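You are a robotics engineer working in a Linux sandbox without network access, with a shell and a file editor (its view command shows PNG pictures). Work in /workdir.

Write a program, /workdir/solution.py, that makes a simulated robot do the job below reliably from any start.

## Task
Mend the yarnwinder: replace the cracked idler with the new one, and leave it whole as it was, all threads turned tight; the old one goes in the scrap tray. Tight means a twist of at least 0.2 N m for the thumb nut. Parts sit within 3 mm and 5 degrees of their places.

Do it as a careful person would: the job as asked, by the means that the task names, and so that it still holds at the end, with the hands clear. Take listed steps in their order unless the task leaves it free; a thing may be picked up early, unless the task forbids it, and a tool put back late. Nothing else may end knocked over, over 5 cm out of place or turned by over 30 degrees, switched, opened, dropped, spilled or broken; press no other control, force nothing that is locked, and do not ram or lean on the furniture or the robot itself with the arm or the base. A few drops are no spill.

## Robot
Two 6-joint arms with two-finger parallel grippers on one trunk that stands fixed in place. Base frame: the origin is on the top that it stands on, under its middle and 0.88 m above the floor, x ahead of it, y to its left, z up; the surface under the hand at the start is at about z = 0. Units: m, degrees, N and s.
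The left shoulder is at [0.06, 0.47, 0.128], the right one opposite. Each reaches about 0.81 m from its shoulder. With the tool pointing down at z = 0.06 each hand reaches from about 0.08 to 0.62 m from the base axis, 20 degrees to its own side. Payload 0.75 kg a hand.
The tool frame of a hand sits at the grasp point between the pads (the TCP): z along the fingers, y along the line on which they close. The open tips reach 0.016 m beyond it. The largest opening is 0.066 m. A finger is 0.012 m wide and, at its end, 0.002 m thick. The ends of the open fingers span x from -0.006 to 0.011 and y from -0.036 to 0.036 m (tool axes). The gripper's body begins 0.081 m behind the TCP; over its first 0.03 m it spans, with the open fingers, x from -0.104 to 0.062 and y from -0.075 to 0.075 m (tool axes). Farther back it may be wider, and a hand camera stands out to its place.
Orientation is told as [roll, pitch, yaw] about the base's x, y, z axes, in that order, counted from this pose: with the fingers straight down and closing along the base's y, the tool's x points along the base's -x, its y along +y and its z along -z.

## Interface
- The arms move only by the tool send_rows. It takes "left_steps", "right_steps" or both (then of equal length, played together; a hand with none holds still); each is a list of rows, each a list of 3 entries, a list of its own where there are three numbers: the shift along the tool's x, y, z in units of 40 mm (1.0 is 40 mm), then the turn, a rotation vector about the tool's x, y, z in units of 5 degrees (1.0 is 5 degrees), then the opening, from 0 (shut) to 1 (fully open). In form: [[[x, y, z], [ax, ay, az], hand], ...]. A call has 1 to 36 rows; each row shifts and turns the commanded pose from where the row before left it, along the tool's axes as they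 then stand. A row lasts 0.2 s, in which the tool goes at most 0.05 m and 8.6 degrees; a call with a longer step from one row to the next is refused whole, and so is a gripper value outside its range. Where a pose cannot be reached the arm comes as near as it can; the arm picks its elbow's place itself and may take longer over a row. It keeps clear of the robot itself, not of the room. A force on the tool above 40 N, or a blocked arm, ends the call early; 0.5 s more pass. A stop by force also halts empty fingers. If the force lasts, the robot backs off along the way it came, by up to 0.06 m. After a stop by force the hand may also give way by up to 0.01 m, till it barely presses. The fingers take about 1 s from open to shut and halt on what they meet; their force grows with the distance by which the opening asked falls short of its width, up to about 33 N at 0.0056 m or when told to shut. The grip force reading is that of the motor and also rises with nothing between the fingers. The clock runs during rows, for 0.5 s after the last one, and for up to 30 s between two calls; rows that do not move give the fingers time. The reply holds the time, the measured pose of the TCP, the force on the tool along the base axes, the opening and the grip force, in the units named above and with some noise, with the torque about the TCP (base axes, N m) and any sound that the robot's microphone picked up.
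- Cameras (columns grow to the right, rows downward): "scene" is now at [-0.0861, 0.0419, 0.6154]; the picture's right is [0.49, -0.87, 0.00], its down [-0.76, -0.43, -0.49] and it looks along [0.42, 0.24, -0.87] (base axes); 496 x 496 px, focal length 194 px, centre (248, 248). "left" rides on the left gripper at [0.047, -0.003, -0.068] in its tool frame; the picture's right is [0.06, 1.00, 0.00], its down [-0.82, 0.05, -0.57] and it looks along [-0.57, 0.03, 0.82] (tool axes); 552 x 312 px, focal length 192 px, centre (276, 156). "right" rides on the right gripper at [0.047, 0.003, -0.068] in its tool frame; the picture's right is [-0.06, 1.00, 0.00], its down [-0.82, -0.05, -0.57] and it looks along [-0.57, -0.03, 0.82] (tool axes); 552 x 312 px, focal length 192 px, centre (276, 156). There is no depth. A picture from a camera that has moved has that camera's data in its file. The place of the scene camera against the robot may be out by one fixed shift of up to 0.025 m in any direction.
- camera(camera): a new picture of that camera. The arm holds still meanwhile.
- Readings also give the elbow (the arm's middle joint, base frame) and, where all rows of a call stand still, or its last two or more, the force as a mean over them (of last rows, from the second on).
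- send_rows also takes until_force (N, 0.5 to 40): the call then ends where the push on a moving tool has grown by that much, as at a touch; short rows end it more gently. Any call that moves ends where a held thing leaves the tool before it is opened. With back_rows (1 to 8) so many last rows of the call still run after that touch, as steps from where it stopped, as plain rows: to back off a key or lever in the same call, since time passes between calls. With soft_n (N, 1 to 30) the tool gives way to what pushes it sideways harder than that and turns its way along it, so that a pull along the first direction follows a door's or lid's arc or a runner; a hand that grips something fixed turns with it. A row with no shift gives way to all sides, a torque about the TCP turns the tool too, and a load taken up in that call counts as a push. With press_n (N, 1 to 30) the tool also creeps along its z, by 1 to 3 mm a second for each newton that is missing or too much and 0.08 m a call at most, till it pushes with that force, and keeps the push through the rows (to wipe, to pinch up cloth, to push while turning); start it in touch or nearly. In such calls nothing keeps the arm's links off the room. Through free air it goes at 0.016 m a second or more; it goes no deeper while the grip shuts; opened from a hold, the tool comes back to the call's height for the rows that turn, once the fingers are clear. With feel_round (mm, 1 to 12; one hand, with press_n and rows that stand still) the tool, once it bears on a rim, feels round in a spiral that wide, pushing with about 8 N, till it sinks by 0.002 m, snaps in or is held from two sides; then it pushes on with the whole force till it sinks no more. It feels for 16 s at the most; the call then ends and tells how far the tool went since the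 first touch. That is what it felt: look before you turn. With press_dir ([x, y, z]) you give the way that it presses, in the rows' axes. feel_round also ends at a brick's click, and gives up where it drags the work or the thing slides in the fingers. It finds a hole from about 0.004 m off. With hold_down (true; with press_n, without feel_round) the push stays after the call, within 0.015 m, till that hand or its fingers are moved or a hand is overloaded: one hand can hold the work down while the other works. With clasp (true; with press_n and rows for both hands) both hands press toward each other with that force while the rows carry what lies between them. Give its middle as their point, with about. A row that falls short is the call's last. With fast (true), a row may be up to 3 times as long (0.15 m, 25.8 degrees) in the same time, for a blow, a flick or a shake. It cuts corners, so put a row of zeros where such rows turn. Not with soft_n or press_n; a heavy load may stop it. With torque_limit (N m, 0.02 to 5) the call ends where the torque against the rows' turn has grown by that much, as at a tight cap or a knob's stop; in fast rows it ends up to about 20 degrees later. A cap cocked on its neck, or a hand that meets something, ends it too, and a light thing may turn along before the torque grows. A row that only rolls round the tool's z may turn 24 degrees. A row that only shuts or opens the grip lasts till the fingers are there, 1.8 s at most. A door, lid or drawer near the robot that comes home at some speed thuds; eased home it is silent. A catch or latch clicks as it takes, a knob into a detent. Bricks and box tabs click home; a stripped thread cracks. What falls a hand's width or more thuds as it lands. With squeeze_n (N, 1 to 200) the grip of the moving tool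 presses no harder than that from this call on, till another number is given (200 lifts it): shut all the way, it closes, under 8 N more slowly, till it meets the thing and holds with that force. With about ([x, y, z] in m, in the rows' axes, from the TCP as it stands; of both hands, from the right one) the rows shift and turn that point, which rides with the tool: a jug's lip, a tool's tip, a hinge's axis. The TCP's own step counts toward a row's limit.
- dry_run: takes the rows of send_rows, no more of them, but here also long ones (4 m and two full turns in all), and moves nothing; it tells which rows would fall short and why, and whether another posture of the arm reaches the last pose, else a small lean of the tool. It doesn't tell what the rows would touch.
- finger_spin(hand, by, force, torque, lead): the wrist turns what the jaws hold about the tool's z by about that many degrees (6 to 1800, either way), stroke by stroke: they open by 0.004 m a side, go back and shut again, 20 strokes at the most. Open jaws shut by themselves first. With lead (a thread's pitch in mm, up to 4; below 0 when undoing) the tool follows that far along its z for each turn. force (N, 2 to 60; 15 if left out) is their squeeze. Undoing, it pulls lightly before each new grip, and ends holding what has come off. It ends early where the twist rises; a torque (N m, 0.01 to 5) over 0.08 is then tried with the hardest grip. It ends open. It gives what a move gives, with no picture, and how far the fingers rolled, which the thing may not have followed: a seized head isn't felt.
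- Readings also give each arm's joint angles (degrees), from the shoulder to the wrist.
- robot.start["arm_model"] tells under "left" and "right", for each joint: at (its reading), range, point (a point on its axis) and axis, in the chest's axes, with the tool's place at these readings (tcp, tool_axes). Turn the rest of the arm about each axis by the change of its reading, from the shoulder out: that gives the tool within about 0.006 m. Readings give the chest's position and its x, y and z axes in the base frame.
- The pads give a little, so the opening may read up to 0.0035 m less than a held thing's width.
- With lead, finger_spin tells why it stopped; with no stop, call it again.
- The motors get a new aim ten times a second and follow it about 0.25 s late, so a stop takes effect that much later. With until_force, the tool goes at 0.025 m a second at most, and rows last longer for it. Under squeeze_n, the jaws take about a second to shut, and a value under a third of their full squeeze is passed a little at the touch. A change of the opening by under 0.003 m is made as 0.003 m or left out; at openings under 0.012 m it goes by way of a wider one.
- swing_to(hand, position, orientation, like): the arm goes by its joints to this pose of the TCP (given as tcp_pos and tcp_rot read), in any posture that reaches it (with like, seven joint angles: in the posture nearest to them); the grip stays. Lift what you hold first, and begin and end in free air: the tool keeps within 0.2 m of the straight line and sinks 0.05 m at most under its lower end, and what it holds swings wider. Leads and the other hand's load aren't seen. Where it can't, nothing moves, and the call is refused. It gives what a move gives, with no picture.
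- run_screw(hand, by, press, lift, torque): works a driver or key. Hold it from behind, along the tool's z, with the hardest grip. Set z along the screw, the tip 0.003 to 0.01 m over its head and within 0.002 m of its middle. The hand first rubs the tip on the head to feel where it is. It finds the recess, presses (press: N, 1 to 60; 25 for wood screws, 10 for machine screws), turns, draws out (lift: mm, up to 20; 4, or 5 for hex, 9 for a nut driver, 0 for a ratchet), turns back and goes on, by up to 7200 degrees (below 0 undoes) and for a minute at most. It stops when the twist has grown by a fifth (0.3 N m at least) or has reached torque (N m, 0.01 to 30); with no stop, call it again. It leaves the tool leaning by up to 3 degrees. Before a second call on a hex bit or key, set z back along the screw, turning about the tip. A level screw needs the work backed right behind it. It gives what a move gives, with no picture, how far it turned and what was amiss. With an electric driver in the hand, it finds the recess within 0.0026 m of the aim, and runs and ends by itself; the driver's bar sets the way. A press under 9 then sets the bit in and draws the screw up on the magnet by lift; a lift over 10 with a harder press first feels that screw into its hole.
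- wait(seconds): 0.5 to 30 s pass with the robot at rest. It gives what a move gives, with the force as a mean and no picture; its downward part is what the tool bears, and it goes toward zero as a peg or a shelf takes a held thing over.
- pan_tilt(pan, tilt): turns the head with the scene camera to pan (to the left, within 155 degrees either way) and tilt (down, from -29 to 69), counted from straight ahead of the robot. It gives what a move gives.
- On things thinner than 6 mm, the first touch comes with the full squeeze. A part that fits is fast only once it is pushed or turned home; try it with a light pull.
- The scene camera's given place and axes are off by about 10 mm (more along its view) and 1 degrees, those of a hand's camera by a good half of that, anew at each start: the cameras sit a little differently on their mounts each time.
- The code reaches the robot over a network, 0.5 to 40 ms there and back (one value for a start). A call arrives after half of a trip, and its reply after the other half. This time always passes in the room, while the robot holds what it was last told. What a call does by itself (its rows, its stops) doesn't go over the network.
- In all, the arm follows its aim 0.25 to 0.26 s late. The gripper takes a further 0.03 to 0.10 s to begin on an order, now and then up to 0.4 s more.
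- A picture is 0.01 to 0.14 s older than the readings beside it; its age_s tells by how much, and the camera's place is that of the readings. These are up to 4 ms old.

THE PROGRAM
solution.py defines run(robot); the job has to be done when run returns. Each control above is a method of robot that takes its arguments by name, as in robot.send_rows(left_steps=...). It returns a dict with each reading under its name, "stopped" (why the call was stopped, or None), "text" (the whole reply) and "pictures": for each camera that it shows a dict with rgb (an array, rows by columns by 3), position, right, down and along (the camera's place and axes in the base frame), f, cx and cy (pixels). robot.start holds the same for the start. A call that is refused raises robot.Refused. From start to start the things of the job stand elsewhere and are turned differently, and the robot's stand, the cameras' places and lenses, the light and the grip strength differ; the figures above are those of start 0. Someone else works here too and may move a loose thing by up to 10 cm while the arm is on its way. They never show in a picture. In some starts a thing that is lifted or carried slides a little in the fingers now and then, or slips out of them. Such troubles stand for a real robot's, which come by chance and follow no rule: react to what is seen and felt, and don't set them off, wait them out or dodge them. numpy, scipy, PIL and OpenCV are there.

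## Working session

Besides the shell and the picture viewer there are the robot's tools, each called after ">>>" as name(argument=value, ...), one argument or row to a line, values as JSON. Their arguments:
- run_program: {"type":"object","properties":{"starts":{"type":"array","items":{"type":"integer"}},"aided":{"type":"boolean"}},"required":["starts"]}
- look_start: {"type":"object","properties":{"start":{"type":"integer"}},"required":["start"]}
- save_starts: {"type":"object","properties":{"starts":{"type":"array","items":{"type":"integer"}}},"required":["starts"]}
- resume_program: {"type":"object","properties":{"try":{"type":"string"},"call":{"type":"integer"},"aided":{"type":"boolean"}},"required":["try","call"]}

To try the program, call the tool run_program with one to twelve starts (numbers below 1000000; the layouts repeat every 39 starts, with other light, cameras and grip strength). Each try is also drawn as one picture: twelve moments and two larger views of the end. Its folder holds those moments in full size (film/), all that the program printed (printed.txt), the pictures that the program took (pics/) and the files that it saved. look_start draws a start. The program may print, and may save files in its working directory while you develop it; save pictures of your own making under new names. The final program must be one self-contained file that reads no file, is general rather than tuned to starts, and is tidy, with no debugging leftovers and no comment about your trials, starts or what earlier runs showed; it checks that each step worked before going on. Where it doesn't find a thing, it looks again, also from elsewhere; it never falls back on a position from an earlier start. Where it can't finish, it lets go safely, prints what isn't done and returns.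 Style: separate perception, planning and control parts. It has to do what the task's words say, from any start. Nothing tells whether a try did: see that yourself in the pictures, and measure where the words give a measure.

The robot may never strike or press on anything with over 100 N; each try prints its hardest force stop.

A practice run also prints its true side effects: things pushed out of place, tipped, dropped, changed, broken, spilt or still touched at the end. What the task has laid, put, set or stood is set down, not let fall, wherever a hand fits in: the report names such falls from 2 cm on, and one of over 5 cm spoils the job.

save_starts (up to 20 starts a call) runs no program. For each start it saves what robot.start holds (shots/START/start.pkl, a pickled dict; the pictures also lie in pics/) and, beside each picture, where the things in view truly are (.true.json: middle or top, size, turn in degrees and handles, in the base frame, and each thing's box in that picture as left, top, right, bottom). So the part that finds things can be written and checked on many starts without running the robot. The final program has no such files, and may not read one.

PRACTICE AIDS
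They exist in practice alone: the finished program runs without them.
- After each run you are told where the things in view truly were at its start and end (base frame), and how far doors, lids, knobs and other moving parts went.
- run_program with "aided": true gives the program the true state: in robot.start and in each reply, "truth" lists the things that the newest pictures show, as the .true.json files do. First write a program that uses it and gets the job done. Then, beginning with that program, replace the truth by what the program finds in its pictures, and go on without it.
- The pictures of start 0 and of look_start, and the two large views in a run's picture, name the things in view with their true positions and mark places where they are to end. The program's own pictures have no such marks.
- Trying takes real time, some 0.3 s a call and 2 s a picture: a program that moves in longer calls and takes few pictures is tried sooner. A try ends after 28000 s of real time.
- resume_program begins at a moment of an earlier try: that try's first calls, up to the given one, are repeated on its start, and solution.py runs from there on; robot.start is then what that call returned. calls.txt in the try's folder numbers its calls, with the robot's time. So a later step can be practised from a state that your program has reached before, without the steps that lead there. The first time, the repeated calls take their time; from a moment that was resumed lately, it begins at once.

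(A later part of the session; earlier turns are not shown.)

>>> run_program(
  starts=[0,2,3,4,6,7,8,10,11,12,13,15],
  aided=true,
)

```text
start 0: the program ran to its end; ended at 696 s after 440 calls; force stops 0; side effects: none; picture: runs/033_start0/film.png
truly, at the start (base frame, m): yarnwinder base middle [0.306, 0.093, 0.059], turned -69.0 degrees; drive wheel middle [0.282, 0.155, 0.043], turned -69.0 degrees; new idler middle [0.215, 0.28, 0.008], turned -80.0 degrees; wheel cover middle [0.3, 0.108, 0.051], turned -69.0 degrees; thumb nut middle [0.302, 0.103, 0.062], turned -69.0 degrees; winder crank middle [0.274, 0.176, 0.087], turned -69.0 degrees; winding cone middle [0.319, 0.06, 0.099], turned -69.0 degrees; cracked idler middle [0.302, 0.103, 0.035], turned -69.0 degrees; scrap tray top [0.348, 0.327, 0.004], turned -82.0 degrees; scrap tray middle [0.348, 0.327, 0.014], turned -82.0 degrees; bag sealer plug middle [0.393, -0.57, 0.085], turned -90.0 degrees; stapler arm middle [0.25, 0.499, 0.041], turned to -0.0 degrees (shut 0.0, open 9.0); paste pot middle [0.51, 0.4, 0.015], turned -90.0 degrees; stapler middle [0.25, 0.5, 0.016], turned -90.0 degrees; mount board card middle [0.45, 0.52, 0.002], turned -90.0 degrees; kitchen scale tare button middle [0.214, -0.425, 0.019], slid to -0.0 (shut 0.0, open 0.002)
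truly, at the end (base frame, m): yarnwinder base middle [0.306, 0.094, 0.059], turned -69.0 degrees; wheel cover middle [0.3, 0.109, 0.05], turned -69.0 degrees; thumb nut middle [0.302, 0.103, 0.062], turned 21.0 degrees; winder crank middle [0.274, 0.177, 0.087], turned -69.0 degrees; winding cone middle [0.319, 0.06, 0.099], turned -65.0 degrees; cracked idler middle [0.191, -0.022, 0.008], turned -90.0 degrees; scrap tray top [0.348, 0.327, 0.004], turned -82.0 degrees; yarnwinder leaflet middle [0.53, 0.145, 0.133], turned -90.0 degrees; bag sealer plug middle [0.393, -0.57, 0.085], turned -90.0 degrees; scrap tray middle [0.348, 0.327, 0.014], turned -82.0 degrees; kitchen scale tare button middle [0.214, -0.425, 0.019], slid to -0.0 (shut 0.0, open 0.002); carded fat quarter middle [0.25, -0.14, 0.008], turned 0.0 degrees; kitchen scale middle [0.3, -0.37, 0.009], turned -90.0 degrees; rolled tape measure middle [0.39, -0.15, 0.009], turned 90.0 degrees; button blank middle [0.566, -0.103, 0.009], turned 90.0 degrees; bag sealer cord middle [0.256, -0.704, 0.007]
truly, parts that move: stapler arm turns from 0 (shut) to 9 (open) degrees: -0 at the start, -0 to -0 on the way, -0 at the end; kitchen scale tare button slides from 0 (shut) to 2 (open) mm: -0 at the start, -0 to -0 on the way, -0 at the end
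[320] the nut binds before it is down
[343] the nut binds before it is down
[367] the nut binds before it is down
[393] the nut binds before it is down
[416] the nut binds before it is down
[438] the nut binds before it is down
[439] Stopped, because it went wrong again and again. Not done: refit nut, scrap old idler, set crank

start 2: the program ran to its end; ended at 228 s after 96 calls; force stops 5, the hardest at 40 N; side effects: none; picture: runs/033_start2/film.png
truly, at the start (base frame, m): yarnwinder base middle [0.298, 0.017, 0.059], turned -124.0 degrees; drive wheel middle [0.335, 0.071, 0.043], turned -124.0 degrees; new idler middle [0.221, 0.226, 0.008], turned -86.0 degrees; wheel cover middle [0.307, 0.03, 0.051], turned -124.0 degrees; thumb nut middle [0.304, 0.025, 0.062], turned -124.0 degrees; winder crank middle [0.348, 0.09, 0.087], turned -124.0 degrees; winding cone middle [0.278, -0.013, 0.099], turned -124.0 degrees; cracked idler middle [0.304, 0.025, 0.035], turned -124.0 degrees; scrap tray top [0.341, 0.211, 0.004], turned 166.0 degrees; scrap tray middle [0.341, 0.211, 0.014], turned 166.0 degrees; yarnwinder leaflet middle [0.53, 0.095, 0.133], turned -90.0 degrees; carded fat quarter middle [0.25, -0.19, 0.008], turned 0.0 degrees; stapler arm middle [0.25, 0.449, 0.041], turned to -0.0 degrees (shut 0.0, open 9.0); paste pot middle [0.51, 0.35, 0.015], turned -90.0 degrees; stapler middle [0.25, 0.45, 0.016], turned -90.0 degrees; rolled tape measure middle [0.39, -0.2, 0.009], turned 90.0 degrees
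truly, at the end (base frame, m): yarnwinder base middle [0.293, 0.023, 0.059], turned -130.0 degrees; drive wheel middle [0.336, 0.073, 0.043], turned -128.0 degrees; new idler middle [0.221, 0.226, 0.008], turned -86.0 degrees; wheel cover middle [0.304, 0.035, 0.051], turned -131.0 degrees; thumb nut middle [0.299, 0.031, 0.069], turned -141.0 degrees; winder crank middle [0.351, 0.09, 0.087], turned -128.0 degrees; winding cone middle [0.269, -0.005, 0.099], turned -127.0 degrees; cracked idler middle [0.299, 0.031, 0.035], turned -131.0 degrees; scrap tray top [0.341, 0.211, 0.004], turned 166.0 degrees; yarnwinder leaflet middle [0.53, 0.095, 0.133], turned -90.0 degrees; scrap tray middle [0.341, 0.211, 0.014], turned 166.0 degrees; kitchen scale middle [0.3, -0.42, 0.009], turned -90.0 degrees; carded fat quarter middle [0.25, -0.19, 0.008], turned 0.0 degrees; kitchen scale tare button middle [0.214, -0.475, 0.019], slid to -0.0 (shut 0.0, open 0.002); bag sealer plug middle [0.393, -0.62, 0.085], turned -90.0 degrees; rolled tape measure middle [0.39, -0.2, 0.009], turned 90.0 degrees
truly, parts that move: stapler arm turns from 0 (shut) to 9 (open) degrees: -0 at the start, -0 to -0 on the way, -0 at the end; kitchen scale tare button slides from 0 (shut) to 2 (open) mm: -0 at the start, -0 to -0 on the way, -0 at the end
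[84] the arm was stopped: stopped in row 3 (left hand): the force on the tool passed its limit at 40 N (the readings are from after the stop); the commanded pose is now the measured one
[86] the arm was stopped: stopped in row 2 (left hand): the force on the tool passed its limit at 40 N (the readings are from after the stop); the commanded pose is now the measured one
[88] the arm was stopped: stopped in row 2 (left hand): the force on the tool passed its limit at 40 N (the readings are from after the stop); the commanded pose is now the measured one
[89] Stopped, because the arm was stopped: stopped in row 4 (left hand): the force on the tool passed its limit at 40 N (the readings are from after the stop); the commanded pose is now the measured one. Not done: remove nut, park works, remove old idler, fit new idler, refit works, set crank, refit nut, scrap old idler, set crank

start 3: the program ran to its end; ended at 624 s after 337 calls; force stops 0; side effects: none; picture: runs/033_start3/film.png
truly, at the start (base frame, m): yarnwinder base middle [0.187, 0.172, 0.059], turned -58.0 degrees; new idler middle [0.231, 0.377, 0.008], turned -87.0 degrees; wheel cover middle [0.179, 0.185, 0.051], turned -58.0 degrees; thumb nut middle [0.182, 0.181, 0.062], turned -58.0 degrees; winder crank middle [0.14, 0.246, 0.087], turned -58.0 degrees; winding cone middle [0.207, 0.141, 0.099], turned -58.0 degrees; scrap tray top [0.356, 0.27, 0.004], turned 83.0 degrees; bag sealer plug middle [0.393, -0.52, 0.085], turned -90.0 degrees; kitchen scale tare button middle [0.214, -0.375, 0.019], slid to -0.0 (shut 0.0, open 0.002); stapler arm middle [0.25, 0.549, 0.041], turned to -0.0 degrees (shut 0.0, open 9.0); scrap tray middle [0.356, 0.27, 0.014], turned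 83.0 degrees; kitchen scale middle [0.3, -0.32, 0.009], turned -90.0 degrees; stapler middle [0.25, 0.55, 0.016], turned -90.0 degrees; bag sealer cord middle [0.256, -0.654, 0.007]; yarnwinder leaflet middle [0.53, 0.195, 0.133], turned -90.0 degrees; paste pot middle [0.51, 0.45, 0.015], turned -90.0 degrees
truly, at the end (base frame, m): yarnwinder base middle [0.188, 0.174, 0.059], turned -58.0 degrees; new idler middle [0.182, 0.183, 0.035], turned -101.0 degrees; wheel cover middle [0.18, 0.187, 0.05], turned -58.0 degrees; thumb nut middle [0.182, 0.183, 0.062], turned 58.0 degrees; winder crank middle [0.141, 0.248, 0.087], turned -57.0 degrees; winding cone middle [0.207, 0.143, 0.099], turned -57.0 degrees; cracked idler middle [0.355, 0.269, 0.012], turned -6.0 degrees; scrap tray top [0.356, 0.27, 0.004], turned 83.0 degrees; bag sealer plug middle [0.393, -0.52, 0.085], turned -90.0 degrees; scrap tray middle [0.356, 0.27, 0.014], turned 83.0 degrees; kitchen scale tare button middle [0.214, -0.375, 0.019], slid to -0.0 (shut 0.0, open 0.002); kitchen scale middle [0.3, -0.32, 0.009], turned -90.0 degrees; stapler arm middle [0.25, 0.549, 0.041], turned to -0.0 degrees (shut 0.0, open 9.0); stapler middle [0.25, 0.55, 0.016], turned -90.0 degrees; bag sealer cord middle [0.256, -0.654, 0.007]; weaving frame base middle [0.559, -0.358, 0.053], turned -92.0 degrees
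truly, parts that move: kitchen scale tare button slides from 0 (shut) to 2 (open) mm: -0 at the start, -0 to -0 on the way, -0 at the end; stapler arm turns from 0 (shut) to 9 (open) degrees: -0 at the start, -0 to -0 on the way, -0 at the end
[307] The nut is tight at a reading of 0.60 N m.
[336] The yarnwinder is mended.

start 4: the program ran to its end; ended at 689 s after 380 calls; force stops 0; side effects: none; picture: runs/033_start4/film.png
truly, at the start (base frame, m): yarnwinder base middle [0.206, 0.15, 0.059], turned -158.0 degrees; drive wheel middle [0.267, 0.175, 0.043], turned -158.0 degrees; new idler middle [0.225, 0.334, 0.008], turned -75.0 degrees; wheel cover middle [0.221, 0.156, 0.051], turned -158.0 degrees; thumb nut middle [0.216, 0.154, 0.062], turned -158.0 degrees; winder crank middle [0.288, 0.184, 0.087], turned -158.0 degrees; winding cone middle [0.173, 0.136, 0.099], turned -158.0 degrees; cracked idler middle [0.216, 0.154, 0.035], turned -158.0 degrees; scrap tray top [0.35, 0.309, 0.004], turned -94.0 degrees; bag sealer plug middle [0.393, -0.57, 0.085], turned -90.0 degrees; kitchen scale tare button middle [0.214, -0.425, 0.019], slid to -0.0 (shut 0.0, open 0.002); kitchen scale middle [0.3, -0.37, 0.009], turned -90.0 degrees; stapler arm middle [0.25, 0.499, 0.041], turned to -0.0 degrees (shut 0.0, open 9.0); stapler middle [0.25, 0.5, 0.016], turned -90.0 degrees; scrap tray middle [0.35, 0.309, 0.014], turned -94.0 degrees; bag sealer cord middle [0.256, -0.704, 0.007]
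truly, at the end (base frame, m): yarnwinder base middle [0.206, 0.149, 0.059], turned -158.0 degrees; wheel cover middle [0.221, 0.155, 0.05], turned -158.0 degrees; thumb nut middle [0.216, 0.153, 0.062], turned -71.0 degrees; winder crank middle [0.288, 0.184, 0.087], turned -156.0 degrees; winding cone middle [0.173, 0.135, 0.099], turned -156.0 degrees; cracked idler middle [0.351, 0.306, 0.012], turned -49.0 degrees; scrap tray top [0.352, 0.308, 0.004], turned -94.0 degrees; scrap tray middle [0.352, 0.308, 0.014], turned -94.0 degrees; yarnwinder leaflet middle [0.53, 0.145, 0.133], turned -90.0 degrees; bag sealer plug middle [0.393, -0.57, 0.085], turned -90.0 degrees; kitchen scale tare button middle [0.214, -0.425, 0.019], slid to -0.0 (shut 0.0, open 0.002); kitchen scale middle [0.3, -0.37, 0.009], turned -90.0 degrees; paste pot middle [0.51, 0.4, 0.015], turned -90.0 degrees; stapler arm middle [0.25, 0.499, 0.041], turned to -0.0 degrees (shut 0.0, open 9.0); stapler middle [0.25, 0.5, 0.016], turned -90.0 degrees; bag sealer cord middle [0.256, -0.704, 0.007]
truly, parts that move: kitchen scale tare button slides from 0 (shut) to 2 (open) mm: -0 at the start, -0 to -0 on the way, -0 at the end; stapler arm turns from 0 (shut) to 9 (open) degrees: -0 at the start, -0 to -0 on the way, -0 at the end; bag sealer arm turns from 20 (shut) to 0 (open) degrees: 20 at the start, 20 to 20 on the way, 20 at the end
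[228] the nut slipped out of the fingers
[347] The nut is tight at a reading of 0.58 N m.
[379] The yarnwinder is mended.

start 6: the program ran to its end; ended at 769 s after 481 calls; force stops 0; side effects: none; picture: runs/033_start6/film.png
truly, at the start (base frame, m): yarnwinder base middle [0.218, 0.072, 0.059], turned -44.0 degrees; spindle wheel middle [0.244, 0.048, 0.043], turned -44.0 degrees; new idler middle [0.237, 0.339, 0.008], turned -78.0 degrees; wheel cover middle [0.206, 0.084, 0.051], turned -44.0 degrees; thumb nut middle [0.211, 0.08, 0.062], turned -44.0 degrees; winder crank middle [0.154, 0.134, 0.087], turned -44.0 degrees; winding cone middle [0.244, 0.048, 0.099], turned -44.0 degrees; scrap tray top [0.353, 0.35, 0.004], turned -87.0 degrees; bag sealer plug middle [0.393, -0.57, 0.085], turned -90.0 degrees; stapler arm middle [0.25, 0.499, 0.041], turned to -0.0 degrees (shut 0.0, open 9.0); kitchen scale tare button middle [0.214, -0.425, 0.019], slid to -0.0 (shut 0.0, open 0.002); kitchen scale middle [0.3, -0.37, 0.009], turned -90.0 degrees; stapler middle [0.25, 0.5, 0.016], turned -90.0 degrees; scrap tray middle [0.353, 0.35, 0.014], turned -87.0 degrees; mount board card middle [0.45, 0.52, 0.002], turned -90.0 degrees; paste pot middle [0.51, 0.4, 0.015], turned -90.0 degrees
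truly, at the end (base frame, m): yarnwinder base middle [0.218, 0.071, 0.059], turned -44.0 degrees; wheel cover middle [0.206, 0.083, 0.05], turned -43.0 degrees; thumb nut middle [0.211, 0.078, 0.062], turned 4.0 degrees; winder crank middle [0.154, 0.133, 0.087], turned -44.0 degrees; winding cone middle [0.244, 0.046, 0.099], turned -43.0 degrees; cracked idler middle [0.355, 0.349, 0.012], turned -12.0 degrees; scrap tray top [0.354, 0.349, 0.004], turned -87.0 degrees; bag sealer plug middle [0.393, -0.57, 0.085], turned -90.0 degrees; kitchen scale tare button middle [0.214, -0.425, 0.019], slid to -0.0 (shut 0.0, open 0.002); kitchen scale middle [0.3, -0.37, 0.009], turned -90.0 degrees; scrap tray middle [0.354, 0.349, 0.014], turned -87.0 degrees; carded fat quarter middle [0.25, -0.14, 0.008], turned 0.0 degrees; bag sealer cord middle [0.256, -0.704, 0.007]; stapler arm middle [0.25, 0.499, 0.041], turned to -0.0 degrees (shut 0.0, open 9.0); stapler middle [0.25, 0.5, 0.016], turned -90.0 degrees; weaving frame base middle [0.558, -0.411, 0.053], turned -93.0 degrees
truly, parts that move: stapler arm turns from 0 (shut) to 9 (open) degrees: -0 at the start, -0 to -0 on the way, -0 at the end; kitchen scale tare button slides from 0 (shut) to 2 (open) mm: -0 at the start, -0 to -0 on the way, -0 at the end
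[225] the base is not where it was
[235] the base is not where it was
[246] the base is not where it was
[426] the nut binds before it is down
[451] The nut is tight at a reading of 0.46 N m.
[480] The yarnwinder is mended.

start 7: the program ran to its end; ended at 701 s after 400 calls; force stops 0; side effects: none; picture: runs/033_start7/film.png
truly, at the start (base frame, m): yarnwinder base middle [0.303, 0.101, 0.059], turned -95.0 degrees; drive wheel middle [0.309, 0.166, 0.043], turned -95.0 degrees; new idler middle [0.208, 0.311, 0.008], turned -105.0 degrees; wheel cover middle [0.304, 0.117, 0.051], turned -95.0 degrees; thumb nut middle [0.304, 0.112, 0.062], turned -95.0 degrees; winder crank middle [0.311, 0.189, 0.087], turned -95.0 degrees; winding cone middle [0.3, 0.065, 0.099], turned -95.0 degrees; cracked idler middle [0.304, 0.112, 0.035], turned -95.0 degrees; scrap tray top [0.339, 0.328, 0.004], turned -95.0 degrees; stapler arm middle [0.25, 0.499, 0.041], turned to -0.0 degrees (shut 0.0, open 9.0); stapler middle [0.25, 0.5, 0.016], turned -90.0 degrees; bag sealer plug middle [0.393, -0.57, 0.085], turned -90.0 degrees; scrap tray middle [0.339, 0.328, 0.014], turned -95.0 degrees; mount board card middle [0.45, 0.52, 0.002], turned -90.0 degrees; kitchen scale tare button middle [0.214, -0.425, 0.019], slid to -0.0 (shut 0.0, open 0.002); paste pot middle [0.51, 0.4, 0.015], turned -90.0 degrees
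truly, at the end (base frame, m): yarnwinder base middle [0.303, 0.101, 0.059], turned -95.0 degrees; drive wheel middle [0.309, 0.167, 0.043], turned -95.0 degrees; new idler middle [0.304, 0.112, 0.035], turned -60.0 degrees; wheel cover middle [0.305, 0.117, 0.05], turned -96.0 degrees; thumb nut middle [0.304, 0.112, 0.062], turned -62.0 degrees; winder crank middle [0.311, 0.19, 0.087], turned -95.0 degrees; winding cone middle [0.299, 0.065, 0.099], turned -93.0 degrees; cracked idler middle [0.342, 0.327, 0.012], turned -5.0 degrees; scrap tray top [0.341, 0.328, 0.004], turned -96.0 degrees; scrap tray middle [0.341, 0.328, 0.014], turned -96.0 degrees; yarnwinder leaflet middle [0.53, 0.145, 0.133], turned -90.0 degrees; bag sealer plug middle [0.393, -0.57, 0.085], turned -90.0 degrees; kitchen scale tare button middle [0.214, -0.425, 0.019], slid to -0.0 (shut 0.0, open 0.002); kitchen scale middle [0.3, -0.37, 0.009], turned -90.0 degrees; stapler arm middle [0.25, 0.499, 0.041], turned to -0.0 degrees (shut 0.0, open 9.0); paste pot middle [0.51, 0.4, 0.015], turned -90.0 degrees
truly, parts that move: stapler arm turns from 0 (shut) to 9 (open) degrees: -0 at the start, -0 to -0 on the way, -0 at the end; kitchen scale tare button slides from 0 (shut) to 2 (open) mm: -0 at the start, -0 to -0 on the way, -0 at the end
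[204] the cover is not home
[369] The nut is tight at a reading of 0.46 N m.
[399] The yarnwinder is mended.

start 8: the program ran to its end; ended at 684 s after 401 calls; force stops 0; side effects: none; picture: runs/033_start8/film.png
truly, at the start (base frame, m): yarnwinder base middle [0.236, 0.108, 0.059], turned -67.0 degrees; drive wheel middle [0.211, 0.168, 0.043], turned -67.0 degrees; new idler middle [0.218, 0.314, 0.008], turned -79.0 degrees; wheel cover middle [0.23, 0.123, 0.051], turned -67.0 degrees; thumb nut middle [0.232, 0.118, 0.062], turned -67.0 degrees; winder crank middle [0.201, 0.19, 0.087], turned -67.0 degrees; winding cone middle [0.251, 0.075, 0.099], turned -67.0 degrees; cracked idler middle [0.232, 0.118, 0.035], turned -67.0 degrees; scrap tray top [0.341, 0.352, 0.004], turned 66.0 degrees; bag sealer plug middle [0.393, -0.57, 0.085], turned -90.0 degrees; kitchen scale tare button middle [0.214, -0.425, 0.019], slid to -0.0 (shut 0.0, open 0.002); kitchen scale middle [0.3, -0.37, 0.009], turned -90.0 degrees; stapler arm middle [0.25, 0.499, 0.041], turned to -0.0 degrees (shut 0.0, open 9.0); stapler middle [0.25, 0.5, 0.016], turned -90.0 degrees; scrap tray middle [0.341, 0.352, 0.014], turned 66.0 degrees; bag sealer cord middle [0.256, -0.704, 0.007]
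truly, at the end (base frame, m): yarnwinder base middle [0.237, 0.109, 0.059], turned -67.0 degrees; drive wheel middle [0.211, 0.169, 0.043], turned -67.0 degrees; new idler middle [0.233, 0.119, 0.035], turned -11.0 degrees; wheel cover middle [0.231, 0.124, 0.05], turned -67.0 degrees; thumb nut middle [0.232, 0.119, 0.062], turned 19.0 degrees; winder crank middle [0.202, 0.191, 0.087], turned -67.0 degrees; winding cone middle [0.251, 0.076, 0.099], turned -67.0 degrees; cracked idler middle [0.341, 0.353, 0.012], turned -25.0 degrees; scrap tray top [0.342, 0.352, 0.004], turned 66.0 degrees; bag sealer plug middle [0.393, -0.57, 0.085], turned -90.0 degrees; scrap tray middle [0.342, 0.352, 0.014], turned 66.0 degrees; kitchen scale tare button middle [0.214, -0.425, 0.019], slid to -0.0 (shut 0.0, open 0.002); kitchen scale middle [0.3, -0.37, 0.009], turned -90.0 degrees; stapler arm middle [0.25, 0.499, 0.041], turned to -0.0 degrees (shut 0.0, open 9.0); stapler middle [0.25, 0.5, 0.016], turned -90.0 degrees; yarnwinder leaflet middle [0.53, 0.145, 0.133], turned -90.0 degrees
truly, parts that move: kitchen scale tare button slides from 0 (shut) to 2 (open) mm: -0 at the start, -0 to -0 on the way, -0 at the end; stapler arm turns from 0 (shut) to 9 (open) degrees: -0 at the start, -0 to -0 on the way, -0 at the end
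[368] The nut is tight at a reading of 0.48 N m.
[400] The yarnwinder is mended.

start 10: the program ran to its end; ended at 676 s after 371 calls; force stops 0; side effects: none; picture: runs/033_start10/film.png
truly, at the start (base frame, m): yarnwinder base middle [0.225, 0.074, 0.059], turned -43.0 degrees; drive wheel middle [0.178, 0.119, 0.043], turned -43.0 degrees; new idler middle [0.203, 0.29, 0.008], turned -84.0 degrees; wheel cover middle [0.214, 0.085, 0.051], turned -43.0 degrees; thumb nut middle [0.218, 0.081, 0.062], turned -43.0 degrees; winder crank middle [0.161, 0.135, 0.087], turned -43.0 degrees; winding cone middle [0.252, 0.049, 0.099], turned -43.0 degrees; cracked idler middle [0.218, 0.081, 0.035], turned -43.0 degrees; scrap tray top [0.334, 0.334, 0.004], turned -112.0 degrees; bag sealer plug middle [0.393, -0.57, 0.085], turned -90.0 degrees; kitchen scale tare button middle [0.214, -0.425, 0.019], slid to -0.0 (shut 0.0, open 0.002); kitchen scale middle [0.3, -0.37, 0.009], turned -90.0 degrees; stapler arm middle [0.25, 0.499, 0.041], turned to -0.0 degrees (shut 0.0, open 9.0); scrap tray middle [0.334, 0.334, 0.014], turned -112.0 degrees; bag sealer cord middle [0.256, -0.704, 0.007]; weaving frame base middle [0.544, -0.442, 0.053], turned -88.0 degrees
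truly, at the end (base frame, m): yarnwinder base middle [0.225, 0.075, 0.059], turned -43.0 degrees; wheel cover middle [0.214, 0.086, 0.05], turned -43.0 degrees; thumb nut middle [0.218, 0.082, 0.062], turned 73.0 degrees; winder crank middle [0.16, 0.136, 0.087], turned -44.0 degrees; winding cone middle [0.252, 0.05, 0.099], turned -49.0 degrees; cracked idler middle [0.335, 0.335, 0.012], turned 9.0 degrees; scrap tray top [0.335, 0.333, 0.004], turned -112.0 degrees; bag sealer plug middle [0.393, -0.57, 0.085], turned -90.0 degrees; kitchen scale tare button middle [0.214, -0.425, 0.019], slid to -0.0 (shut 0.0, open 0.002); kitchen scale middle [0.3, -0.37, 0.009], turned -90.0 degrees; scrap tray middle [0.335, 0.333, 0.014], turned -112.0 degrees; carded fat quarter middle [0.25, -0.14, 0.008], turned 0.0 degrees; bag sealer cord middle [0.256, -0.704, 0.007]; weaving frame base middle [0.544, -0.442, 0.053], turned -88.0 degrees; stapler arm middle [0.25, 0.499, 0.041], turned to -0.0 degrees (shut 0.0, open 9.0); stapler middle [0.25, 0.5, 0.016], turned -90.0 degrees
truly, parts that move: kitchen scale tare button slides from 0 (shut) to 2 (open) mm: -0 at the start, -0 to -0 on the way, -0 at the end; stapler arm turns from 0 (shut) to 9 (open) degrees: -0 at the start, -0 to -0 on the way, -0 at the end
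[337] The nut is tight at a reading of 0.45 N m.
[370] The yarnwinder is mended.

start 11: the program ran to its end; ended at 280 s after 116 calls; force stops 0; side effects: none; picture: runs/033_start11/film.png
truly, at the start (base frame, m): yarnwinder base middle [0.283, 0.011, 0.059], turned -83.0 degrees; new idler middle [0.212, 0.275, 0.008], turned -75.0 degrees; wheel cover middle [0.281, 0.027, 0.051], turned -83.0 degrees; thumb nut middle [0.282, 0.022, 0.062], turned -83.0 degrees; winder crank middle [0.272, 0.099, 0.087], turned -83.0 degrees; winding cone middle [0.288, -0.025, 0.099], turned -83.0 degrees; scrap tray top [0.343, 0.209, 0.004], turned 80.0 degrees; scrap tray middle [0.343, 0.209, 0.014], turned 80.0 degrees; carded fat quarter middle [0.25, -0.19, 0.008], turned 0.0 degrees; stapler arm middle [0.25, 0.449, 0.041], turned to -0.0 degrees (shut 0.0, open 9.0); yarnwinder leaflet middle [0.53, 0.095, 0.133], turned -90.0 degrees; rolled tape measure middle [0.39, -0.2, 0.009], turned 90.0 degrees; stapler middle [0.25, 0.45, 0.016], turned -90.0 degrees; paste pot middle [0.51, 0.35, 0.015], turned -90.0 degrees; mount board card middle [0.45, 0.47, 0.002], turned -90.0 degrees; button blank middle [0.566, -0.153, 0.009], turned 90.0 degrees
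truly, at the end (base frame, m): yarnwinder base middle [0.283, 0.011, 0.059], turned -83.0 degrees; new idler middle [0.212, 0.275, 0.008], turned -75.0 degrees; wheel cover middle [0.281, 0.027, 0.051], turned -82.0 degrees; thumb nut middle [0.282, 0.022, 0.069], turned -84.0 degrees; winder crank middle [0.272, 0.099, 0.087], turned -83.0 degrees; winding cone middle [0.288, -0.025, 0.099], turned -83.0 degrees; scrap tray top [0.343, 0.209, 0.004], turned 80.0 degrees; stapler arm middle [0.25, 0.449, 0.041], turned to -0.0 degrees (shut 0.0, open 9.0); stapler middle [0.25, 0.45, 0.016], turned -90.0 degrees; scrap tray middle [0.343, 0.209, 0.014], turned 80.0 degrees; mount board card middle [0.45, 0.47, 0.002], turned -90.0 degrees; kitchen scale middle [0.3, -0.42, 0.009], turned -90.0 degrees; kitchen scale tare button middle [0.214, -0.475, 0.019], slid to -0.0 (shut 0.0, open 0.002); bag sealer plug middle [0.393, -0.62, 0.085], turned -90.0 degrees; paste pot middle [0.51, 0.35, 0.015], turned -90.0 degrees; ink pad middle [0.3, 0.66, 0.008], turned -90.0 degrees
truly, parts that move: stapler arm turns from 0 (shut) to 9 (open) degrees: -0 at the start, -0 to -0 on the way, -0 at the end; kitchen scale tare button slides from 0 (shut) to 2 (open) mm: -0 at the start, -0 to -0 on the way, -0 at the end
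[98] the nut slipped out of the fingers
[115] Stopped, because the nut was not found. Not done: remove nut, park works, remove old idler, fit new idler, refit works, set crank, refit nut, scrap old idler, set crank

start 12: the program ran to its end; ended at 642 s after 342 calls; force stops 0; side effects: none; picture: runs/033_start12/film.png
truly, at the start (base frame, m): yarnwinder base middle [0.171, 0.091, 0.059], turned -111.0 degrees; new idler middle [0.243, 0.298, 0.008], turned -80.0 degrees; wheel cover middle [0.177, 0.106, 0.051], turned -111.0 degrees; thumb nut middle [0.174, 0.101, 0.062], turned -111.0 degrees; winder crank middle [0.203, 0.173, 0.087], turned -111.0 degrees; winding cone middle [0.158, 0.057, 0.099], turned -111.0 degrees; scrap tray top [0.351, 0.269, 0.004], turned -166.0 degrees; stapler arm middle [0.25, 0.499, 0.041], turned to -0.0 degrees (shut 0.0, open 9.0); bag sealer plug middle [0.393, -0.57, 0.085], turned -90.0 degrees; stapler middle [0.25, 0.5, 0.016], turned -90.0 degrees; scrap tray middle [0.351, 0.269, 0.014], turned -166.0 degrees; paste pot middle [0.51, 0.4, 0.015], turned -90.0 degrees; mount board card middle [0.45, 0.52, 0.002], turned -90.0 degrees; kitchen scale tare button middle [0.214, -0.425, 0.019], slid to -0.0 (shut 0.0, open 0.002); kitchen scale middle [0.3, -0.37, 0.009], turned -90.0 degrees; yarnwinder leaflet middle [0.53, 0.145, 0.133], turned -90.0 degrees
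truly, at the end (base frame, m): yarnwinder base middle [0.171, 0.091, 0.059], turned -111.0 degrees; wheel cover middle [0.176, 0.107, 0.05], turned -111.0 degrees; thumb nut middle [0.174, 0.101, 0.062], turned 23.0 degrees; winder crank middle [0.203, 0.175, 0.087], turned -112.0 degrees; winding cone middle [0.158, 0.057, 0.099], turned -108.0 degrees; cracked idler middle [0.354, 0.267, 0.012], turned -105.0 degrees; scrap tray top [0.354, 0.268, 0.004], turned -164.0 degrees; scrap tray middle [0.354, 0.268, 0.014], turned -164.0 degrees; bag sealer plug middle [0.393, -0.57, 0.085], turned -90.0 degrees; kitchen scale tare button middle [0.214, -0.425, 0.019], slid to -0.0 (shut 0.0, open 0.002); kitchen scale middle [0.3, -0.37, 0.009], turned -90.0 degrees; yarnwinder leaflet middle [0.53, 0.145, 0.133], turned -90.0 degrees; stapler arm middle [0.25, 0.499, 0.041], turned to -0.0 degrees (shut 0.0, open 9.0); stapler middle [0.25, 0.5, 0.016], turned -90.0 degrees; weaving frame base middle [0.539, -0.429, 0.053], turned -88.0 degrees; bag sealer cord middle [0.256, -0.704, 0.007]
truly, parts that move: stapler arm turns from 0 (shut) to 9 (open) degrees: -0 at the start, -0 to -0 on the way, -0 at the end; kitchen scale tare button slides from 0 (shut) to 2 (open) mm: -0 at the start, -0 to -0 on the way, -0 at the end
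[311] The nut is tight at a reading of 0.49 N m.
[341] The yarnwinder is mended.

start 13: the program ran to its end; ended at 789 s after 495 calls; force stops 0; side effects: none; picture: runs/033_start13/film.png
truly, at the start (base frame, m): yarnwinder base middle [0.177, 0.067, 0.059], turned -104.0 degrees; new idler middle [0.22, 0.29, 0.008], turned -81.0 degrees; wheel cover middle [0.181, 0.083, 0.051], turned -104.0 degrees; thumb nut middle [0.18, 0.077, 0.062], turned -104.0 degrees; winder crank middle [0.199, 0.153, 0.087], turned -104.0 degrees; winding cone middle [0.169, 0.032, 0.099], turned -104.0 degrees; scrap tray top [0.351, 0.316, 0.004], turned -17.0 degrees; bag sealer plug middle [0.393, -0.62, 0.085], turned -90.0 degrees; stapler arm middle [0.25, 0.449, 0.041], turned to -0.0 degrees (shut 0.0, open 9.0); kitchen scale middle [0.3, -0.42, 0.009], turned -90.0 degrees; kitchen scale tare button middle [0.214, -0.475, 0.019], slid to -0.0 (shut 0.0, open 0.002); stapler middle [0.25, 0.45, 0.016], turned -90.0 degrees; scrap tray middle [0.351, 0.316, 0.014], turned -17.0 degrees; mount board card middle [0.45, 0.47, 0.002], turned -90.0 degrees; ink pad middle [0.3, 0.66, 0.008], turned -90.0 degrees; paste pot middle [0.51, 0.35, 0.015], turned -90.0 degrees
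truly, at the end (base frame, m): yarnwinder base middle [0.177, 0.068, 0.059], turned -104.0 degrees; wheel cover middle [0.181, 0.083, 0.05], turned -104.0 degrees; thumb nut middle [0.18, 0.078, 0.062], turned -80.0 degrees; winder crank middle [0.199, 0.153, 0.087], turned -104.0 degrees; winding cone middle [0.168, 0.032, 0.099], turned -110.0 degrees; scrap tray top [0.353, 0.315, 0.004], turned -18.0 degrees; bag sealer plug middle [0.393, -0.62, 0.085], turned -90.0 degrees; kitchen scale middle [0.3, -0.42, 0.009], turned -90.0 degrees; kitchen scale tare button middle [0.214, -0.475, 0.019], slid to -0.0 (shut 0.0, open 0.002); carded fat quarter middle [0.25, -0.19, 0.008], turned 0.0 degrees; scrap tray middle [0.353, 0.315, 0.014], turned -18.0 degrees; yarnwinder leaflet middle [0.53, 0.095, 0.133], turned -90.0 degrees; rolled tape measure middle [0.39, -0.2, 0.009], turned 90.0 degrees; weaving frame base middle [0.556, -0.466, 0.053], turned -88.0 degrees; stapler arm middle [0.25, 0.449, 0.041], turned to -0.0 degrees (shut 0.0, open 9.0); stapler middle [0.25, 0.45, 0.016], turned -90.0 degrees
truly, parts that move: stapler arm turns from 0 (shut) to 9 (open) degrees: -0 at the start, -0 to -0 on the way, -0 at the end; kitchen scale tare button slides from 0 (shut) to 2 (open) mm: -0 at the start, -0 to -0 on the way, -0 at the end
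[222] the cover is not home
[289] the nut is not where it was
[396] the nut binds before it is down
[421] the nut binds before it is down
[446] the nut binds before it is down
[466] the nut binds before it is down
[493] the nut binds before it is down
[494] Stopped, because it went wrong again and again. Not done: refit nut, scrap old idler, set crank

start 15: the program ran to its end; ended at 632 s after 354 calls; force stops 0; side effects: none; picture: runs/033_start15/film.png
truly, at the start (base frame, m): yarnwinder base middle [0.194, 0.077, 0.059], turned -98.0 degrees; new idler middle [0.205, 0.258, 0.008], turned -71.0 degrees; wheel cover middle [0.196, 0.092, 0.051], turned -98.0 degrees; thumb nut middle [0.195, 0.087, 0.062], turned -98.0 degrees; winder crank middle [0.206, 0.164, 0.087], turned -98.0 degrees; winding cone middle [0.189, 0.041, 0.099], turned -98.0 degrees; scrap tray top [0.32, 0.259, 0.004], turned -94.0 degrees; bag sealer plug middle [0.393, -0.62, 0.085], turned -90.0 degrees; stapler arm middle [0.25, 0.449, 0.041], turned to -0.0 degrees (shut 0.0, open 9.0); kitchen scale middle [0.3, -0.42, 0.009], turned -90.0 degrees; kitchen scale tare button middle [0.214, -0.475, 0.019], slid to -0.0 (shut 0.0, open 0.002); scrap tray middle [0.32, 0.259, 0.014], turned -94.0 degrees; stapler middle [0.25, 0.45, 0.016], turned -90.0 degrees; paste pot middle [0.51, 0.35, 0.015], turned -90.0 degrees; weaving frame base middle [0.552, -0.466, 0.053], turned -84.0 degrees; mount board card middle [0.45, 0.47, 0.002], turned -90.0 degrees
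truly, at the end (base frame, m): yarnwinder base middle [0.194, 0.076, 0.059], turned -98.0 degrees; wheel cover middle [0.196, 0.092, 0.05], turned -98.0 degrees; thumb nut middle [0.195, 0.087, 0.062], turned 83.0 degrees; winder crank middle [0.206, 0.163, 0.087], turned -97.0 degrees; winding cone middle [0.189, 0.04, 0.099], turned -96.0 degrees; cracked idler middle [0.322, 0.258, 0.012], turned -4.0 degrees; scrap tray top [0.322, 0.258, 0.004], turned -94.0 degrees; scrap tray middle [0.322, 0.258, 0.014], turned -94.0 degrees; bag sealer plug middle [0.393, -0.62, 0.085], turned -90.0 degrees; stapler arm middle [0.25, 0.449, 0.041], turned to -0.0 degrees (shut 0.0, open 9.0); kitchen scale middle [0.3, -0.42, 0.009], turned -90.0 degrees; kitchen scale tare button middle [0.214, -0.475, 0.019], slid to -0.0 (shut 0.0, open 0.002); stapler middle [0.25, 0.45, 0.016], turned -90.0 degrees; yarnwinder leaflet middle [0.53, 0.095, 0.133], turned -90.0 degrees; weaving frame base middle [0.552, -0.466, 0.053], turned -84.0 degrees; mount board card middle [0.45, 0.47, 0.002], turned -90.0 degrees
truly, parts that move: stapler arm turns from 0 (shut) to 9 (open) degrees: -0 at the start, -0 to -0 on the way, -0 at the end; kitchen scale tare button slides from 0 (shut) to 2 (open) mm: -0 at the start, -0 to -0 on the way, -0 at the end
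[318] The nut is tight at a reading of 0.54 N m.
[353] The yarnwinder is mended.
```

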